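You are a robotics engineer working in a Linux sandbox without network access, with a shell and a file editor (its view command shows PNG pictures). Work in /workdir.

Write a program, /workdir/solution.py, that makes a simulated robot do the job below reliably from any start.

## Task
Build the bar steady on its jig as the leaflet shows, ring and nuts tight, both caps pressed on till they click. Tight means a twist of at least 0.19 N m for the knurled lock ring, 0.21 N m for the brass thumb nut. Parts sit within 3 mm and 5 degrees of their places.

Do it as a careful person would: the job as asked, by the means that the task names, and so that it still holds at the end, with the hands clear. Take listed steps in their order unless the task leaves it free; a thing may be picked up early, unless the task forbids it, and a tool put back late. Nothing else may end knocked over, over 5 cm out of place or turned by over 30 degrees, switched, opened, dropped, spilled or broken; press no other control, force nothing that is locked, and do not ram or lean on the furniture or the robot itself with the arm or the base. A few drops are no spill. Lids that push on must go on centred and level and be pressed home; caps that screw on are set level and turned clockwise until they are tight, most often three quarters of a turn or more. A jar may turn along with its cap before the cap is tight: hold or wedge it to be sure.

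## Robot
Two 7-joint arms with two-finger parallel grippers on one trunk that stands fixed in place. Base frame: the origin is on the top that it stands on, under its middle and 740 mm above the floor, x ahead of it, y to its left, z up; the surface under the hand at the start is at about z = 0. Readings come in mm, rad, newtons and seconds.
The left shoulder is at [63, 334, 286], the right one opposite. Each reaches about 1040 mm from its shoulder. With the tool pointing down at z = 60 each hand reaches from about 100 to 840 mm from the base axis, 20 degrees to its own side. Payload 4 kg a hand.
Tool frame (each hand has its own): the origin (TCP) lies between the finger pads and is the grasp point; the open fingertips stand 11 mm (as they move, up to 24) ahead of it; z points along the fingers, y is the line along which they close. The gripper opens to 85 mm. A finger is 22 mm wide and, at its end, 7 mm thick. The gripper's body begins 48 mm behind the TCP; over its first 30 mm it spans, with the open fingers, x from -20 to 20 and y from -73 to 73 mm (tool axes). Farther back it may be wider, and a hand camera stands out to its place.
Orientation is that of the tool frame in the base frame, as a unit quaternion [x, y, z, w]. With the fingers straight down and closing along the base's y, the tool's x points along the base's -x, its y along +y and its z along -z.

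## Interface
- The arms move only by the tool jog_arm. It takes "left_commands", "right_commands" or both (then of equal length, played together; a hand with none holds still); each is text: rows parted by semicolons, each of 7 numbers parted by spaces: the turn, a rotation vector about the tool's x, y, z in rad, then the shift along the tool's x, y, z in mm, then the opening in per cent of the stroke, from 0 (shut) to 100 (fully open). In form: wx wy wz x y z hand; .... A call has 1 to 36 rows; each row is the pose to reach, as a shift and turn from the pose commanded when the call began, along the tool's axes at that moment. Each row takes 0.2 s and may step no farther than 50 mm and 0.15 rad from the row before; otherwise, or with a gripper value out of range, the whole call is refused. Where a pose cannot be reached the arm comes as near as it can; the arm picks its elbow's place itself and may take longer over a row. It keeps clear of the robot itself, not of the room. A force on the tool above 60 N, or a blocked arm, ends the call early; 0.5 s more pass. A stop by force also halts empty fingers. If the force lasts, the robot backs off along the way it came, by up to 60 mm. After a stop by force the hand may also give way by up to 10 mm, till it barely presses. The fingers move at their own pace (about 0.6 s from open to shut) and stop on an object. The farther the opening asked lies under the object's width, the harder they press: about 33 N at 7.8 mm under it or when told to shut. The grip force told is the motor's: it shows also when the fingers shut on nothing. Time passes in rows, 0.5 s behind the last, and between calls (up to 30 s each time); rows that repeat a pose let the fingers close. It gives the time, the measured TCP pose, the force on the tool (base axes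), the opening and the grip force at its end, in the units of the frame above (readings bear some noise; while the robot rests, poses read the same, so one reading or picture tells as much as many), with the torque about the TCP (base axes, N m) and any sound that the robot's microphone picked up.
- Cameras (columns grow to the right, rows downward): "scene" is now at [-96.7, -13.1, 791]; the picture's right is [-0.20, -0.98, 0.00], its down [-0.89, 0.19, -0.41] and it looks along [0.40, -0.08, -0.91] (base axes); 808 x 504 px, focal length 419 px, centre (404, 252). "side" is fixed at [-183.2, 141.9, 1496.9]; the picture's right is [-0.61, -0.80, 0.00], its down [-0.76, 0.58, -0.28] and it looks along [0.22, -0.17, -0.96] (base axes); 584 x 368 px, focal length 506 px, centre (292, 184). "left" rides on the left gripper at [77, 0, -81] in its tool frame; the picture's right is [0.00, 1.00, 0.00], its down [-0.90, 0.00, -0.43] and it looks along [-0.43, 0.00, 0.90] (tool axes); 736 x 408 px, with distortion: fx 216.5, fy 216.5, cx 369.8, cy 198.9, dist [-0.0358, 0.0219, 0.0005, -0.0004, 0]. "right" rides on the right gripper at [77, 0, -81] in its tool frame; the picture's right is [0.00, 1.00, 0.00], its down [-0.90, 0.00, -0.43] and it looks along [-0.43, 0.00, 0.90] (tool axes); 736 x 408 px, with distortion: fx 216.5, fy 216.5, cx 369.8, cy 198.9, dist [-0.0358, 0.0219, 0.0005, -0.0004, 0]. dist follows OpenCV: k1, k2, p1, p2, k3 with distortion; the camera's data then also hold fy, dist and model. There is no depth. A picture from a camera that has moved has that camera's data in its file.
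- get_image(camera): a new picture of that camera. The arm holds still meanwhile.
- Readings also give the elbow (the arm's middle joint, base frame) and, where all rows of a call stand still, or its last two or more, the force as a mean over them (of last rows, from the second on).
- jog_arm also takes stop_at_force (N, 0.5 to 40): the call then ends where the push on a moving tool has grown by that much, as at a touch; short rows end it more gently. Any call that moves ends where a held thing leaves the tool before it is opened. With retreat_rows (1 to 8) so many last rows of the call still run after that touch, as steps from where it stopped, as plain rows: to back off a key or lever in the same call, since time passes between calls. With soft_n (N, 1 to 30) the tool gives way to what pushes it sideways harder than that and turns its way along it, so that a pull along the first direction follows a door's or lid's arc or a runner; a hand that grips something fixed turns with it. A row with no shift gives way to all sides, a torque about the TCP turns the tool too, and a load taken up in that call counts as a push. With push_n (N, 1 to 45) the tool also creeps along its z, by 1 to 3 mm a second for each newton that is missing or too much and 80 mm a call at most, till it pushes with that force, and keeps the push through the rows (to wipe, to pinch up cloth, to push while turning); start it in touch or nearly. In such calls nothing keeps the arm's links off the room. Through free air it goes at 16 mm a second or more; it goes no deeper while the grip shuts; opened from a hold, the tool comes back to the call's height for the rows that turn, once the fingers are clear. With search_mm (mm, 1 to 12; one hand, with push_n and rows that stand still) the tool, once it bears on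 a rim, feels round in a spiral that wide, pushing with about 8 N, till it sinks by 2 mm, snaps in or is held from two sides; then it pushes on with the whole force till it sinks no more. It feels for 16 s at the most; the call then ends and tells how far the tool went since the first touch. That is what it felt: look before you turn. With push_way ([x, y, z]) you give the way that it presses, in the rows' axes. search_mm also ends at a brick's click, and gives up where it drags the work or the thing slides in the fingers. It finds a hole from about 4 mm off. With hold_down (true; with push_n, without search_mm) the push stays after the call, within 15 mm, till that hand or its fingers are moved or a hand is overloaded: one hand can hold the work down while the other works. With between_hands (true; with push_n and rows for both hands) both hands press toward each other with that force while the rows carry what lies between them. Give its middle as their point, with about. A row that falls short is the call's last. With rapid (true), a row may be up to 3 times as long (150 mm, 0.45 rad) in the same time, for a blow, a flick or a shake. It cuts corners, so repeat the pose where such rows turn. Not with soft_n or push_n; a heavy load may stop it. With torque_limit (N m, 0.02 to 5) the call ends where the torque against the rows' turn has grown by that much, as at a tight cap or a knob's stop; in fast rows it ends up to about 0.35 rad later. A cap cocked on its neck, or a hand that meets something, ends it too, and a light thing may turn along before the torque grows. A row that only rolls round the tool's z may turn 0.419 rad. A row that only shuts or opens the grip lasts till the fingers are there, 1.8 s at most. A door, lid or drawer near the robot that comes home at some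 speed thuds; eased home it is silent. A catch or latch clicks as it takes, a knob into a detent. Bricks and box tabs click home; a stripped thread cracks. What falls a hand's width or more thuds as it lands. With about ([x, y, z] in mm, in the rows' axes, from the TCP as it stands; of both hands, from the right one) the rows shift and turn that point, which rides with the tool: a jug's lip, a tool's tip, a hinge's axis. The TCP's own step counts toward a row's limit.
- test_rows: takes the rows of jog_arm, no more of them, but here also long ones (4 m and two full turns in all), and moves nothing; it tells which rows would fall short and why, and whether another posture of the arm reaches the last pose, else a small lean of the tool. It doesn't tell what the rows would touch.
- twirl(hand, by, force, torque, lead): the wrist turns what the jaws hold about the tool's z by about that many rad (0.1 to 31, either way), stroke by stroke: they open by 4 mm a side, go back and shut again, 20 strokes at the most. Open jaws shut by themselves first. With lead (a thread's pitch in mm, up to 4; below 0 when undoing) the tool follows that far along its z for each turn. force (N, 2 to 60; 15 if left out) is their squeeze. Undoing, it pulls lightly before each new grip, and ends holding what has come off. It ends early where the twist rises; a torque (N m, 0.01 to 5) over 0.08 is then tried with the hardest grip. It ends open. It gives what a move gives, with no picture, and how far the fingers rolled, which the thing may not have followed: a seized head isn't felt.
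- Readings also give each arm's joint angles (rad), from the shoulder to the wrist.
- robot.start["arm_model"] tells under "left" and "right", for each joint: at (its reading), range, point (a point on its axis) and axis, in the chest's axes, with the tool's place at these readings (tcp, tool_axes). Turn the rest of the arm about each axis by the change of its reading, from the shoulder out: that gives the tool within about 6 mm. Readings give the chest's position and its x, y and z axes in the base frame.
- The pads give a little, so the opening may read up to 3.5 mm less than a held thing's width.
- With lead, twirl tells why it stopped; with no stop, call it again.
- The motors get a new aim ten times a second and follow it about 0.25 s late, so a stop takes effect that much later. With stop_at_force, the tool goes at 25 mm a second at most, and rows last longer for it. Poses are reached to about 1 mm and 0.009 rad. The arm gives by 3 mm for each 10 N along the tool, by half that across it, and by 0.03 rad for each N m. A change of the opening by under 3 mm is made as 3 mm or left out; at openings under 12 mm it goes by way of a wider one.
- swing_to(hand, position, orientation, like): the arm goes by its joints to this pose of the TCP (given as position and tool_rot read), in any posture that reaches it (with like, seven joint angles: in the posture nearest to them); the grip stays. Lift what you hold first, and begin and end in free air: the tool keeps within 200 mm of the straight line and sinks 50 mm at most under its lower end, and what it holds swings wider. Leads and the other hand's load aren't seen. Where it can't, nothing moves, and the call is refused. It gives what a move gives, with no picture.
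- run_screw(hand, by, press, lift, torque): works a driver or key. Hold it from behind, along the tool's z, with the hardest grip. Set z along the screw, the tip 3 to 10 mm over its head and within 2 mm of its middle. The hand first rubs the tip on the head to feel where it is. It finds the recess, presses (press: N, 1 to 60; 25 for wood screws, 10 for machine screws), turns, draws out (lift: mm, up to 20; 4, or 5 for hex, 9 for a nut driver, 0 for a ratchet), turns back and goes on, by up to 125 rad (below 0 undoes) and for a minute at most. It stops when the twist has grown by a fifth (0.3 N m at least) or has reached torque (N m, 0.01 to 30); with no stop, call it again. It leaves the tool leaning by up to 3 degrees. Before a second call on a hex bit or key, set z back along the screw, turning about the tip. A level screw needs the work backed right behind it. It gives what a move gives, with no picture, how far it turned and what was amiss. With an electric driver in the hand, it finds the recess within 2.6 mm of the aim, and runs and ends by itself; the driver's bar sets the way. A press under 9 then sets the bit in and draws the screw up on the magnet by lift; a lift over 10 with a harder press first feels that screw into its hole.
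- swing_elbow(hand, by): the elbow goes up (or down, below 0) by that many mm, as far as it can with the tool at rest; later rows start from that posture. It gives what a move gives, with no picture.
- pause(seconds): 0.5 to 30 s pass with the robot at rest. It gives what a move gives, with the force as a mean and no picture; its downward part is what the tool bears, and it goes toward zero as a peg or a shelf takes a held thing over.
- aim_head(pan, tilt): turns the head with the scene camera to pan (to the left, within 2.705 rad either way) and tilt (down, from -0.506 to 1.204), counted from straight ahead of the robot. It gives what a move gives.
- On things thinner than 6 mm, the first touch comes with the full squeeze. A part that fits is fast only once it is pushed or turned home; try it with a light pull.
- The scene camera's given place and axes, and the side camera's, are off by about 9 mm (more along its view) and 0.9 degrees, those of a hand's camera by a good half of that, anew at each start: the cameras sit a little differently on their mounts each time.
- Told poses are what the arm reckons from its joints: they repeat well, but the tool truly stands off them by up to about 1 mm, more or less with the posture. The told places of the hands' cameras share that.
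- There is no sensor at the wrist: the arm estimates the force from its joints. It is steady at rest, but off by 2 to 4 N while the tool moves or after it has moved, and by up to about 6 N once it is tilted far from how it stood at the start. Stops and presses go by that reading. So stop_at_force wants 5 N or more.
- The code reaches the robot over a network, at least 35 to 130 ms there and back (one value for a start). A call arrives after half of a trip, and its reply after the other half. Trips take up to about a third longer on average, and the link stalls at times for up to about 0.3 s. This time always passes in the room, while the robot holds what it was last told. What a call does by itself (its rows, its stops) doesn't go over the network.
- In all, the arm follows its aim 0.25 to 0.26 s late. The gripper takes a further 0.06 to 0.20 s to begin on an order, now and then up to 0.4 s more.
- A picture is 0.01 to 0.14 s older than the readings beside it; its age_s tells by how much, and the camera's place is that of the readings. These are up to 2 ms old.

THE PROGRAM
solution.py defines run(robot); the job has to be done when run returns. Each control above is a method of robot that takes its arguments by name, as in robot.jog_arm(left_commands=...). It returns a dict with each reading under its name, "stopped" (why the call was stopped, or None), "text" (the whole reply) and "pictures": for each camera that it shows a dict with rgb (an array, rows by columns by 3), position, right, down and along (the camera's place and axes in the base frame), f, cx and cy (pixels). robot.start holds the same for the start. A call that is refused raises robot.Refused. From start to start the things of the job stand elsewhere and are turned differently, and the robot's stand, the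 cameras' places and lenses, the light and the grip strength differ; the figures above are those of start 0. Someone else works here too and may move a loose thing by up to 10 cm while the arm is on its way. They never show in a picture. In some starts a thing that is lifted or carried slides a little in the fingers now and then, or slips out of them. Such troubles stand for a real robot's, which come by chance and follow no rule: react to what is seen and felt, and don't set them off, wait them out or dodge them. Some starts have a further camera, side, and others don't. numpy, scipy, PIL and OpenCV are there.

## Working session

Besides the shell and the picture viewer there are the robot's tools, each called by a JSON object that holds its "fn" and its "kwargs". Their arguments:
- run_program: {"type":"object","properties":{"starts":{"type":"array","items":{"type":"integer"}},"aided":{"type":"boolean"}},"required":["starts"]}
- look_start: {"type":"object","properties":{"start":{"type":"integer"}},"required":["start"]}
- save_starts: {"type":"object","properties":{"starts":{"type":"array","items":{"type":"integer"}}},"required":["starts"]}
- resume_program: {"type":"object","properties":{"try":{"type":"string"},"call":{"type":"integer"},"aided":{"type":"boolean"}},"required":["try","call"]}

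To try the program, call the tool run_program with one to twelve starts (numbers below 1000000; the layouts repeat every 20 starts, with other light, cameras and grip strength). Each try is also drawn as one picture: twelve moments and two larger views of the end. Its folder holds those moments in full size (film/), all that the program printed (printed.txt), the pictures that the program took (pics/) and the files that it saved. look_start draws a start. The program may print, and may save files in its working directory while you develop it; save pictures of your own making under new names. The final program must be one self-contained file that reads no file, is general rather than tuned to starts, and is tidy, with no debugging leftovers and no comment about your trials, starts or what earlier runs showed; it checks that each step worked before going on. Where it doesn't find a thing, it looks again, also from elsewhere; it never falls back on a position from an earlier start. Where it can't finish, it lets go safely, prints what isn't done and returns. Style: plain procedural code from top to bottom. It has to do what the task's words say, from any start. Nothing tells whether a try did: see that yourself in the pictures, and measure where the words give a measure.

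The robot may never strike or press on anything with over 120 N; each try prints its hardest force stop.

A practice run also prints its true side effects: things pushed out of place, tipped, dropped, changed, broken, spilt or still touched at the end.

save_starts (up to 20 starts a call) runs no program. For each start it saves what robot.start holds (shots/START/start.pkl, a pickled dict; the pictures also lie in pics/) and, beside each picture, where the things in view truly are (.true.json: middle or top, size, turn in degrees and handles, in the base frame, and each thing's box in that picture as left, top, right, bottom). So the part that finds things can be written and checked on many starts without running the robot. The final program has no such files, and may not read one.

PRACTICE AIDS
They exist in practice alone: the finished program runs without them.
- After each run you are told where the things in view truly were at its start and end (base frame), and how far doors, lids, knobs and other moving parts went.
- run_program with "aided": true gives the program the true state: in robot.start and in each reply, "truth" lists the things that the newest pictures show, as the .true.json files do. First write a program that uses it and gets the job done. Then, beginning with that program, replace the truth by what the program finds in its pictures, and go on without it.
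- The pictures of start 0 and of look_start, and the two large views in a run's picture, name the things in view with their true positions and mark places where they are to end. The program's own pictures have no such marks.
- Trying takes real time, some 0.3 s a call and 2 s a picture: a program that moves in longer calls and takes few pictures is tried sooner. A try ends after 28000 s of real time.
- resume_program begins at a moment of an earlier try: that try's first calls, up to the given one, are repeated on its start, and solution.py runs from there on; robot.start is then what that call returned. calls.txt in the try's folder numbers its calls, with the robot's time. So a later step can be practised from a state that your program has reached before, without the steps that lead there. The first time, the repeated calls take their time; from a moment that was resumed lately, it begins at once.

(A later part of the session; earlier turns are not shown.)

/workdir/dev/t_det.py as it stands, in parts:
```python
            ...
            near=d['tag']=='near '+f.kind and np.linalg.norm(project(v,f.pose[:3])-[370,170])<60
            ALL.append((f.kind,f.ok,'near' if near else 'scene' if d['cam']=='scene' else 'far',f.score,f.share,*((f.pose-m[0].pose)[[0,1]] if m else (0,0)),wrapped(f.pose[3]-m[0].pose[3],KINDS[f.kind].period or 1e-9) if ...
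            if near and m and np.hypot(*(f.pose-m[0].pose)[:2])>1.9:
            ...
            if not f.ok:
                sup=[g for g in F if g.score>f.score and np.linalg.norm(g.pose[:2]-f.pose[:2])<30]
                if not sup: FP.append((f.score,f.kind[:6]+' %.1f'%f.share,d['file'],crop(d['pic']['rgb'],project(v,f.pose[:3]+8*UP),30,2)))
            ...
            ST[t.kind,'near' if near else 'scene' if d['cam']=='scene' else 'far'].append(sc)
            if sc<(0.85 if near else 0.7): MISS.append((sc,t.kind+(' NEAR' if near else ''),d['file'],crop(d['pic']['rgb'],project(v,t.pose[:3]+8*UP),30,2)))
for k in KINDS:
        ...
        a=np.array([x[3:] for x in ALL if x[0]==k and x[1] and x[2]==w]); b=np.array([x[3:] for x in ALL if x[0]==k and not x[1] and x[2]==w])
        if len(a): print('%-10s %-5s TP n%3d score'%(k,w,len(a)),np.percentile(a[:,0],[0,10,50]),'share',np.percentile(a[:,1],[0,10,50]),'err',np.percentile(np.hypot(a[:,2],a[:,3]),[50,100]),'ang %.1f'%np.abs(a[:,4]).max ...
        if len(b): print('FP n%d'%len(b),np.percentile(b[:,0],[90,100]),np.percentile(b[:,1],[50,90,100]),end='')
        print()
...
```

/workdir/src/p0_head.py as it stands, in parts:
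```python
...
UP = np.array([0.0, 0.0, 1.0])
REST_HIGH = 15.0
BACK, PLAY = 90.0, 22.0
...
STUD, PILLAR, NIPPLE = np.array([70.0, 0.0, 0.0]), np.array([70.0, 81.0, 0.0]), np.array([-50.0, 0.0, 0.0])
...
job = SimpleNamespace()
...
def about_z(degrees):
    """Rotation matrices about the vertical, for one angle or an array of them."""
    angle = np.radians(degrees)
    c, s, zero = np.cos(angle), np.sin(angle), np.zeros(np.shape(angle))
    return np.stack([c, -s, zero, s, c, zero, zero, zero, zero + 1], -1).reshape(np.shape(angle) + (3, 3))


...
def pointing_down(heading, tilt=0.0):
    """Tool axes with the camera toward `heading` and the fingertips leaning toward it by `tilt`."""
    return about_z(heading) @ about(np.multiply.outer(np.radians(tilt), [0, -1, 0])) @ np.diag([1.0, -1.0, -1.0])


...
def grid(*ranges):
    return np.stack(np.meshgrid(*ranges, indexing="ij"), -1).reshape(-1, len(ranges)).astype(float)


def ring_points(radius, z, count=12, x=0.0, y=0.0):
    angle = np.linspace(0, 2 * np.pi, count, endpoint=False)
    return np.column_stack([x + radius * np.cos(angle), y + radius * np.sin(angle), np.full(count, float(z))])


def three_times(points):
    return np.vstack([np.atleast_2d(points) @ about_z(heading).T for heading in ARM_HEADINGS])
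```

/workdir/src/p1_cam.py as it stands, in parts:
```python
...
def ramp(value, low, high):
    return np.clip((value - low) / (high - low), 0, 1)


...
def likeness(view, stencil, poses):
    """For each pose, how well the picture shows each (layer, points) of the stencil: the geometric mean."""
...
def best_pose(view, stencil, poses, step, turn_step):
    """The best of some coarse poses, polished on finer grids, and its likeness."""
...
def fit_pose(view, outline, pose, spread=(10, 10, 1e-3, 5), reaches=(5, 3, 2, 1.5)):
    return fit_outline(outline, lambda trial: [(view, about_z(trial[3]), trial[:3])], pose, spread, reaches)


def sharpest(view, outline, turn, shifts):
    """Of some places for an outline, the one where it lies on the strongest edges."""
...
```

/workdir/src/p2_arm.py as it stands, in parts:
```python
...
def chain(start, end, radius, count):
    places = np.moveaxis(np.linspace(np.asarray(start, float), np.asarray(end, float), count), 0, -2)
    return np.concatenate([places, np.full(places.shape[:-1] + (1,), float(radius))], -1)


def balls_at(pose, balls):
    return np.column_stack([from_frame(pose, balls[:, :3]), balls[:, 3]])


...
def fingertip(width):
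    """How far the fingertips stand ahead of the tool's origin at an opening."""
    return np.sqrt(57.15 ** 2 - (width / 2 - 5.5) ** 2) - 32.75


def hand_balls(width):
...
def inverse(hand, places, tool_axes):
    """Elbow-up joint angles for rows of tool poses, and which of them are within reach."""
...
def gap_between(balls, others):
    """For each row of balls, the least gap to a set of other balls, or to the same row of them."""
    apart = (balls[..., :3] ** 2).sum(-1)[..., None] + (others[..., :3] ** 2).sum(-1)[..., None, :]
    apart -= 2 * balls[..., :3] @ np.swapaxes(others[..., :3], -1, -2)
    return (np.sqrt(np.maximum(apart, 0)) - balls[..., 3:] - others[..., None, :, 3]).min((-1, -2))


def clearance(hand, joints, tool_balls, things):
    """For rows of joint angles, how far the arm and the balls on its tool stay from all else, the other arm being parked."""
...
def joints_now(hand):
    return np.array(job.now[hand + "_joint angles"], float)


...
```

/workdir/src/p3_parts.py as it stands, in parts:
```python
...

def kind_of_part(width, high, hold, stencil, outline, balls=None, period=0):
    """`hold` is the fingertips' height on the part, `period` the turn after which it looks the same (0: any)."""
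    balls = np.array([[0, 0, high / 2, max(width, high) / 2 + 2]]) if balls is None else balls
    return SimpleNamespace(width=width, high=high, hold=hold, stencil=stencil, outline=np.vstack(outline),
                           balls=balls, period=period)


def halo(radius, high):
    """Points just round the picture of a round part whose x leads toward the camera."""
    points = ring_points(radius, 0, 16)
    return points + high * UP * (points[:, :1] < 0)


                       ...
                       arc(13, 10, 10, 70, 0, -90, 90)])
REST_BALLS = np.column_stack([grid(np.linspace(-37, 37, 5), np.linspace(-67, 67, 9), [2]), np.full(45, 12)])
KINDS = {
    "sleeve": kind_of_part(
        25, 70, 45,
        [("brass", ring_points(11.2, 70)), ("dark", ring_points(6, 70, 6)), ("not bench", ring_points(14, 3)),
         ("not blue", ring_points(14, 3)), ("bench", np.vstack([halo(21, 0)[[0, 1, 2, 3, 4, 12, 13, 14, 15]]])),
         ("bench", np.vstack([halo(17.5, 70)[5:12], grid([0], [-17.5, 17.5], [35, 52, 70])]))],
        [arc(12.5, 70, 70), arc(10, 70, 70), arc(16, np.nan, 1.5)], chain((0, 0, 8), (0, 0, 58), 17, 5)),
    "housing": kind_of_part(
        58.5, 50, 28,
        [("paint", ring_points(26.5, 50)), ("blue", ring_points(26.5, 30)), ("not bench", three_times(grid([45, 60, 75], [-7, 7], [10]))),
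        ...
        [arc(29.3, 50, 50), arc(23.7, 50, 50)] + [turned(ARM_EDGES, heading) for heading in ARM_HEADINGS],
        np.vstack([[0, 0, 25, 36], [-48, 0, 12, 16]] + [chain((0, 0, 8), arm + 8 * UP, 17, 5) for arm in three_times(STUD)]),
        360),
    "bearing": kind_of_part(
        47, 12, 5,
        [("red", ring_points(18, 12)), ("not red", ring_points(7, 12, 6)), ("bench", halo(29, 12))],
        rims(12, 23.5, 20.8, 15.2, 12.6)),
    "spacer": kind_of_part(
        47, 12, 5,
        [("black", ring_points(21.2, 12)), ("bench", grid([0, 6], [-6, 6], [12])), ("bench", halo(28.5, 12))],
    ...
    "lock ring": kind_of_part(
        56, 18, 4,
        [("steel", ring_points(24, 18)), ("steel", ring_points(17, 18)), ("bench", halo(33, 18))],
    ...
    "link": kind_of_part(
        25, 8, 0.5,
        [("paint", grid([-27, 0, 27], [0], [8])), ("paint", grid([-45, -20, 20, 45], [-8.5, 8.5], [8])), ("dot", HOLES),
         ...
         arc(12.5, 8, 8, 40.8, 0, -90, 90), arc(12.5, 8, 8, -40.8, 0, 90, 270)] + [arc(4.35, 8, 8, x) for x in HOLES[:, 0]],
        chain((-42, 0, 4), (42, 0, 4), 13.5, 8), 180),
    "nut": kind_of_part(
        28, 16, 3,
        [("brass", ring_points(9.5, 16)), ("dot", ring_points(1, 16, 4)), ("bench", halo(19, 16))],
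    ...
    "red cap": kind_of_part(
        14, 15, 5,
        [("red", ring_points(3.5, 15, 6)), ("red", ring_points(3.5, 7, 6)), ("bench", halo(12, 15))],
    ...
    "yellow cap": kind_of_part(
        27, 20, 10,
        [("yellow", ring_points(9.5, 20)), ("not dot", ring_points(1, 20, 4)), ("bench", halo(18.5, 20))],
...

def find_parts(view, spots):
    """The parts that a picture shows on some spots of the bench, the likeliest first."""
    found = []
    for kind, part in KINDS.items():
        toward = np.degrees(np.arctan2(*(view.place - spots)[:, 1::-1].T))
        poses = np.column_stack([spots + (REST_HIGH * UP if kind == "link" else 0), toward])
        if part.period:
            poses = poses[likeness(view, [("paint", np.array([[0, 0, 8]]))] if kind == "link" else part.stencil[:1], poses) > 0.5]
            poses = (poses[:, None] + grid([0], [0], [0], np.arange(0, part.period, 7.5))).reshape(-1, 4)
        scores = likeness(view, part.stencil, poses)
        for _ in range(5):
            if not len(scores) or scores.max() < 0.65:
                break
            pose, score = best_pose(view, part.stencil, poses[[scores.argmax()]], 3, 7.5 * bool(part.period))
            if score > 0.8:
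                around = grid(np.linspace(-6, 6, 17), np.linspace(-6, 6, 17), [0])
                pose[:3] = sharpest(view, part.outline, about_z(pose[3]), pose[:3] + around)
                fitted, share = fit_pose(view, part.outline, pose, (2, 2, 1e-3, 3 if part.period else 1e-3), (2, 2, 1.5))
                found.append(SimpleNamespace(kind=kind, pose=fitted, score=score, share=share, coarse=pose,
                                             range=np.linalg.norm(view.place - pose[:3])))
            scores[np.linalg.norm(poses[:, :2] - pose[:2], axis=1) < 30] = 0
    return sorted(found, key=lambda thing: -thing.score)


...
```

View /workdir/tmp/a.png

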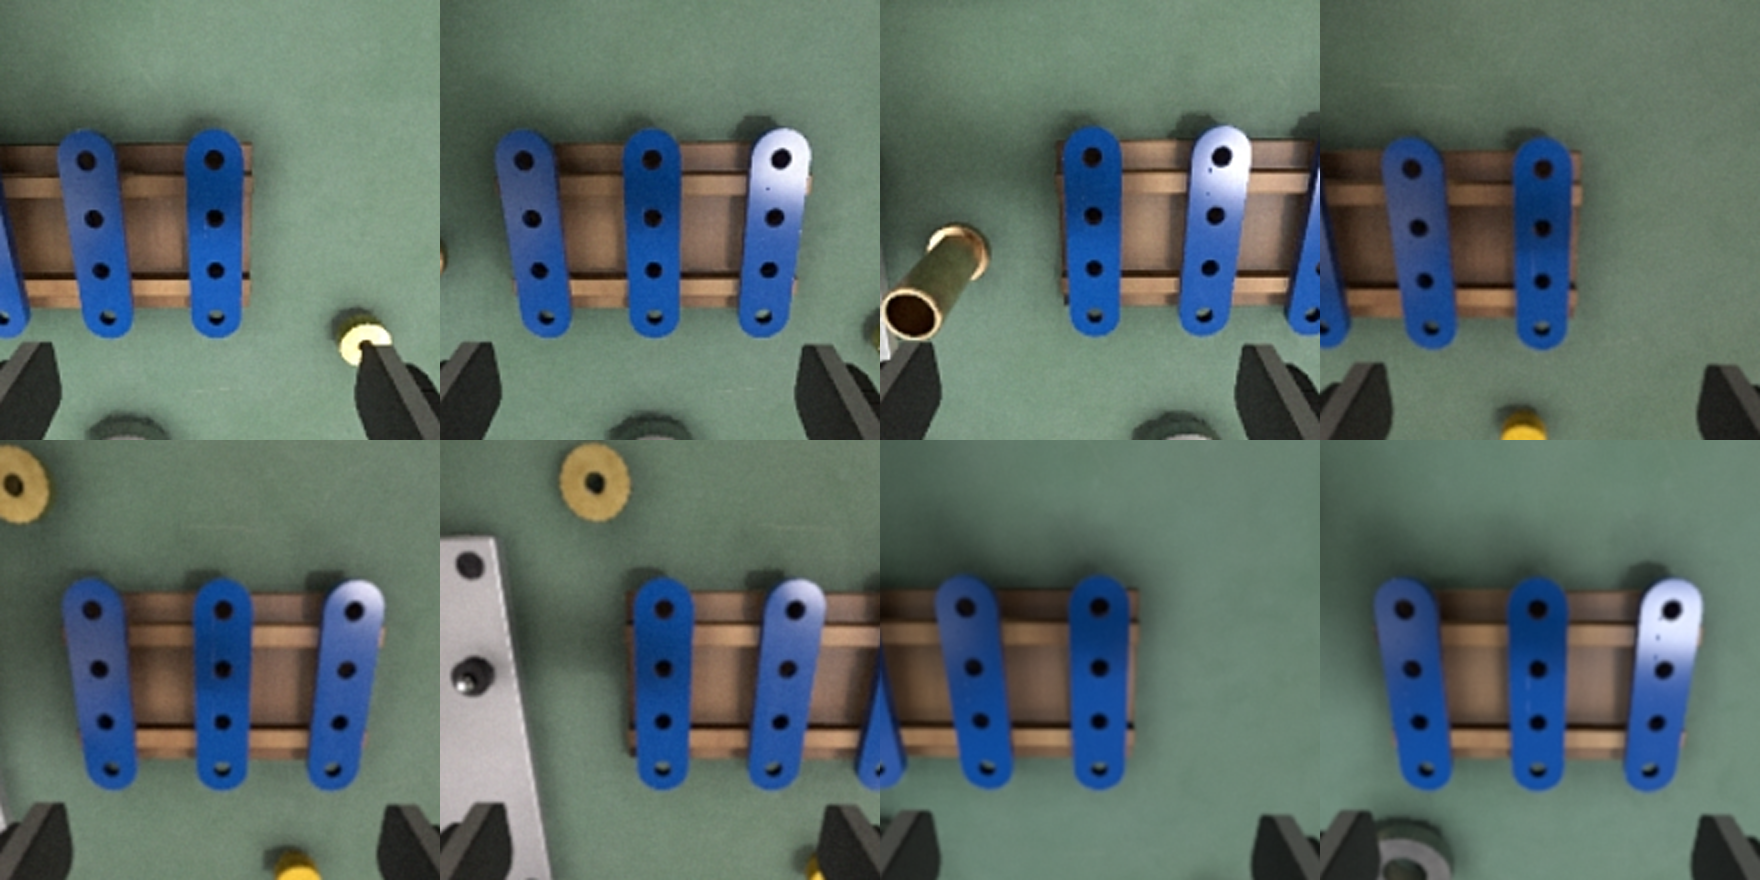

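```bash
cd /workdir && python3 - <<'E'
s=open('src/p3_parts.py').read()
old=s[s.index('def kind_of_part('):s.index('def halo(')]
new='''def drum(radius, high):
    """Balls that fill a round part."""
    size = min(radius, high / 2, 12) + 1
    count = int(7 * (radius + 1 - size) / size) + 1
    places = np.vstack([ring_points(radius + 1 - size, z, count) for z in np.unique([size - 1, high + 1 - size])])
    return np.column_stack([places, np.full(len(places), size)])


def kind_of_part(width, high, hold, stencil, outline, balls=None, period=0):
    """`hold` is the fingertips' height on the part, `period` the turn after which it looks the same (0: any)."""
    return SimpleNamespace(width=width, high=high, hold=hold, stencil=stencil, outline=np.vstack(outline),
                           balls=drum(width / 2, high) if balls is None else balls, period=period)


'''
s=s.replace(old,new)
s=s.replace('''REST_BALLS = np.column_stack([grid(np.linspace(-37, 37, 5), np.linspace(-67, 67, 9), [2]), np.full(45, 12)])
''','')
s=s.replace('chain((0, 0, 8), (0, 0, 58), 17, 5))','chain((0, 0, 8), (0, 0, 60), 15, 5))')
s=s.replace('''        np.vstack([[0, 0, 25, 36], [-48, 0, 12, 16]] + [chain((0, 0, 8), arm + 8 * UP, 17, 5) for arm in three_times(STUD)]),
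''','''        np.vstack([drum(29.3, 50), [-48, 0, 5, 13]] + [chain(arm / 2, arm, 14, 4) for arm in three_times(STUD + 2 * UP)]),
''')
s=s.replace('chain((-42, 0, 4), (42, 0, 4), 13.5, 8), 180)','grid(np.linspace(-47, 47, 11), [-6.5, 6.5], [1.5], [6.5]), 180)')
old=s[s.index('def find_parts('):]
new='''

def balls_of(thing):
    return balls_at(thing.pose, KINDS[thing.kind].balls)


def things_balls(but=None):
    """The balls of all that is known to stand on the bench and on the jig."""
    return np.vstack([job.rest] + [balls_of(thing) for thing in job.loose + job.built if thing is not but])


def overlap(thing, second):
    return gap_between(balls_of(thing), balls_of(second)) < 0


def fit_part(view, kind, pose):
    """A part fitted to the edges near a pose, on the level that suits them best."""
    part, fits = KINDS[kind], []
    for level in (REST_HIGH, 0.0) if kind == "link" else (0.0,):
        sight = pose[:3] + part.high * UP - view.place
        around = grid(np.linspace(-6, 6, 17), np.linspace(-6, 6, 17), [0]) + sight * (level - pose[2]) / sight[2]
        start = [*sharpest(view, part.outline, about_z(pose[3]), pose[:3] + around), pose[3]]
        fits.append(fit_pose(view, part.outline, start, (2, 2, 1e-3, 3 if part.period else 1e-3), (2, 2, 1.5)))
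    return max(fits, key=lambda fit: fit[1])


def find_parts(view, spots):
    """The parts that a picture shows on some spots of the bench, the likeliest first."""
    found, kept = [], []
    toward = np.degrees(np.arctan2(*(view.place - spots)[:, 1::-1].T))
    for kind, part in KINDS.items():
        poses = np.column_stack([spots + (REST_HIGH / 2 * UP if kind == "link" else 0), toward])
        if part.period:
            poses = poses[likeness(view, [("paint", np.array([[0, 0, 8]]))] if kind == "link" else part.stencil[:1], poses) > 0.5]
            poses = (poses[:, None] + grid([0], [0], [0], np.arange(0, part.period, 7.5))).reshape(-1, 4)
        scores = likeness(view, part.stencil, poses)
        for _ in range(5):
            if not len(scores) or scores.max() < 0.65:
                break
            pose, score = best_pose(view, part.stencil, poses[[scores.argmax()]], 3, 7.5 * bool(part.period))
            if score > 0.84:
                fitted, share = fit_part(view, kind, pose)
                found.append(SimpleNamespace(kind=kind, pose=fitted, doubt=part.doubt(score, share)))
            scores[np.linalg.norm(poses[:, :2] - pose[:2], axis=1) < 30] = 0
    for thing in sorted(found, key=lambda thing: thing.doubt):
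        if thing.doubt < 1 and not any(overlap(thing, better) for better in kept):
            kept.append(thing)
    return kept


def holds_on(hand, kind, pose, things, headings=None, tilts=(0,), play=PLAY):
    """The ways in which a hand can come to a part standing at a pose and hold it, the easiest first."""
    part = KINDS[kind]
    if headings is None:
        headings = pose[3] + np.arange(0, 360, 180 if kind == "link" else 15)
    headings, tilts = grid(headings, tilts).T
    axes = pointing_down(headings, tilts)
    corner = 1.5 + 11 * np.abs(np.sin(np.radians(tilts))) - min(pose[2], 5)
    places = pose[:3] + np.maximum(part.hold, corner)[:, None] * UP - fingertip(part.width) * axes[:, :, 2]
    joints, ok = inverse(hand, np.vstack([places, places - BACK * axes[:, :, 2]]), np.vstack([axes, axes]))
    near, far = np.split(joints, 2)
    ok = np.all(np.split(ok, 2), 0) & (np.abs(near - far).max(1) < 1.0)
    holds = []
    for k in np.flatnonzero(ok):
        gap = clearance(hand, np.linspace(near[k], far[k], 6), hand_balls(part.width + play), things).min()
        tried = sum(hand == by and np.linalg.norm(places[k] - place) < 30 and np.abs(axes[k] - turn).max() < 0.5
                    for by, place, turn in job.failed)
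        cost = (abs(tilts[k]) / 10 + (tilts[k] < 0) + 4 * ramp(gap, 20, 0) + 2 * ramp(abs(near[k, 5]), 0.25, 0.05)
                + 0.2 * abs(near[k, 6] - joints_now(hand)[6]) + 2 * ramp(abs(near[k, 6]), 2.4, 3)
                + 3 * ramp(abs(near[k, 0]), 1.6, 2.4) + 4 * tried)
        if gap > 0:
            holds.append(SimpleNamespace(hand=hand, place=places[k], axes=axes[k], heading=headings[k], tilt=tilts[k],
                                         roll=near[k, 6], cost=cost))
    return sorted(holds, key=lambda hold: hold.cost)
'''.lstrip('\n')
new=new.replace('doubt=part.doubt(score, share)','doubt=4 * (1 - score) + 2 * max(part.share - share, 0)')
s=s.replace(old,new)
s=s.replace('''def kind_of_part(width, high, hold, stencil, outline, balls=None, period=0):
    """`hold` is the fingertips' height on the part, `period` the turn after which it looks the same (0: any)."""
    return SimpleNamespace(width=width, high=high, hold=hold, stencil=stencil, outline=np.vstack(outline),
''','''def kind_of_part(width, high, hold, share, stencil, outline, balls=None, period=0):
    """`hold` is the fingertips' height on the part, `share` how much of its outline shows as edges, and `period`
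    the turn after which it looks the same (0: any)."""
    return SimpleNamespace(width=width, high=high, hold=hold, share=share, stencil=stencil, outline=np.vstack(outline),
''')
for a,b in (('25, 70, 45,',.7),('58.5, 50, 28,',.75),('"bearing": kind_of_part(\n        47, 12, 5,',.85),('"spacer": kind_of_part(\n        47, 12, 5,',.6),('56, 18, 4,',.85),('25, 8, 0.5,',.9),('28, 16, 3,',.8),('14, 15, 5,',.75),('27, 20, 10,',.75)):
    assert a in s; s=s.replace(a,a+' %g,'%b)
open('src/p3_parts.py','w').write(s)

s=open('dev/t_det.py').read()
s=s.replace("ALL.append((f.kind,f.ok,'near' if near else 'scene' if d['cam']=='scene' else 'far',f.score,f.share,","f.score=1-f.doubt; f.share=abs(f.pose[2]-m[0].pose[2]) if m else 0; f.coarse=f.pose\n            ALL.append((f.kind,f.ok,'near' if near else 'scene' if d['cam']=='scene' else 'far',f.doubt,f.share,")
s=s.replace("sup=[g for g in F if g.score>f.score and np.linalg.norm(g.pose[:2]-f.pose[:2])<30]","sup=[]")
s=s.replace("sc<(0.85 if near else 0.7)","sc<(0.4 if near else 0.01)")
s=s.replace("'score'%(k,w,len(a)),np.percentile(a[:,0],[0,10,50]),'share',np.percentile(a[:,1],[0,10,50])","XX").replace("n%3d score'%(k,w,len(a)),np.percentile(a[:,0],[0,10,50]),'share',np.percentile(a[:,1],[0,10,50])","n%3d doubt'%(k,w,len(a)),np.percentile(a[:,0],[50,90,100]),'dz',(a[:,1]>2).sum()")
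s=s.replace("np.percentile(b[:,0],[90,100]),np.percentile(b[:,1],[50,90,100])","np.sort(b[:,0])[:5]")
open('dev/t_det.py','w').write(s)
E
python3 dev/t_det.py runs/018_start* runs/017_start{0,5}
```

```text
runs/018_start26/p025.pkl housing [ 2.15  0.49  0.   -0.05] [ 2.15  0.49  0.   -0.05] tilt 0 [-2.41 -4.    1.26]
sleeve     near  TP n 10 doubt [0.18 0.33 0.36] dz 0 err [0.88 1.56] ang 0.0 | 
sleeve     far   TP n 35 doubt [0.21 0.59 0.86] dz 0 err [1.19 2.49] ang 0.0 | 
sleeve     scene TP n 15 doubt [0.18 0.28 0.29] dz 0 err [12.45 37.03] ang 0.0 | 
housing    near  TP n 10 doubt [0.05 0.21 0.43] dz 0 err [1.2  2.21] ang 1.5 | 
housing    far   TP n 20 doubt [0.39 0.52 0.72] dz 0 err [1.7  5.09] ang 9.2 | FP n1 [0.73]
housing    scene TP n 13 doubt [0.38 0.41 0.71] dz 0 err [10.47 36.91] ang 1.8 | 
bearing    near  TP n 20 doubt [0.04 0.2  0.22] dz 0 err [0.8  1.59] ang 0.0 | 
bearing    far   TP n 79 doubt [0.07 0.35 0.8 ] dz 0 err [1.13 3.16] ang 0.0 | 
bearing    scene TP n 38 doubt [0.07 0.27 0.4 ] dz 0 err [ 9.86 34.62] ang 0.0 | 
spacer     near  TP n 10 doubt [0.08 0.15 0.15] dz 0 err [0.64 1.46] ang 0.0 | 
spacer     far   TP n 35 doubt [0.18 0.35 0.49] dz 0 err [1.23 3.64] ang 0.0 | 
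spacer     scene TP n 16 doubt [0.26 0.42 0.5 ] dz 0 err [ 9.44 33.64] ang 0.0 | 
lock ring  near  TP n 10 doubt [0.02 0.48 0.5 ] dz 0 err [0.51 1.1 ] ang 0.0 | 
lock ring  far   TP n 41 doubt [0.04 0.26 0.78] dz 0 err [1.19 3.15] ang 0.0 | 
lock ring  scene TP n  9 doubt [0.12 0.27 0.28] dz 0 err [ 8.29 19.28] ang 0.0 | 
link       near  TP n 48 doubt [0.   0.05 0.27] dz 0 err [0.62 1.43] ang 0.7 | 
link       far   TP n141 doubt [0.01 0.38 0.94] dz 1 err [1.14 8.53] ang 10.1 | FP n3 [0.8  0.9  0.95]
link       scene TP n 32 doubt [0.   0.03 0.85] dz 1 err [ 9.85 38.7 ] ang 5.5 | 
nut        near  TP n 29 doubt [0.03 0.12 0.24] dz 0 err [0.63 1.56] ang 0.0 | 
nut        far   TP n130 doubt [0.01 0.13 0.42] dz 0 err [1.12 3.48] ang 0.0 | FP n2 [0.86 0.92]
nut        scene TP n 29 doubt [0.   0.1  0.19] dz 0 err [ 9.81 30.86] ang 0.0 | 
red cap    near  TP n 10 doubt [0.   0.11 0.23] dz 0 err [0.76 1.74] ang 0.0 | 
red cap    far   TP n 60 doubt [0.   0.14 0.58] dz 0 err [1.34 3.72] ang 0.0 | 
red cap    scene TP n 18 doubt [0.   0.01 0.02] dz 0 err [12.25 32.67] ang 0.0 | 
yellow cap near  TP n 10 doubt [0.13 0.24 0.28] dz 0 err [1.01 1.16] ang 0.0 | 
yellow cap far   TP n 40 doubt [0.1  0.35 0.77] dz 0 err [1.78 9.72] ang 0.0 | FP n1 [0.59]
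yellow cap scene TP n  9 doubt [0.46 0.54 0.54] dz 0 err [16.95 33.61] ang 0.0 | 
time 0.17183973261567412 0.5302526950836182
7 15
```

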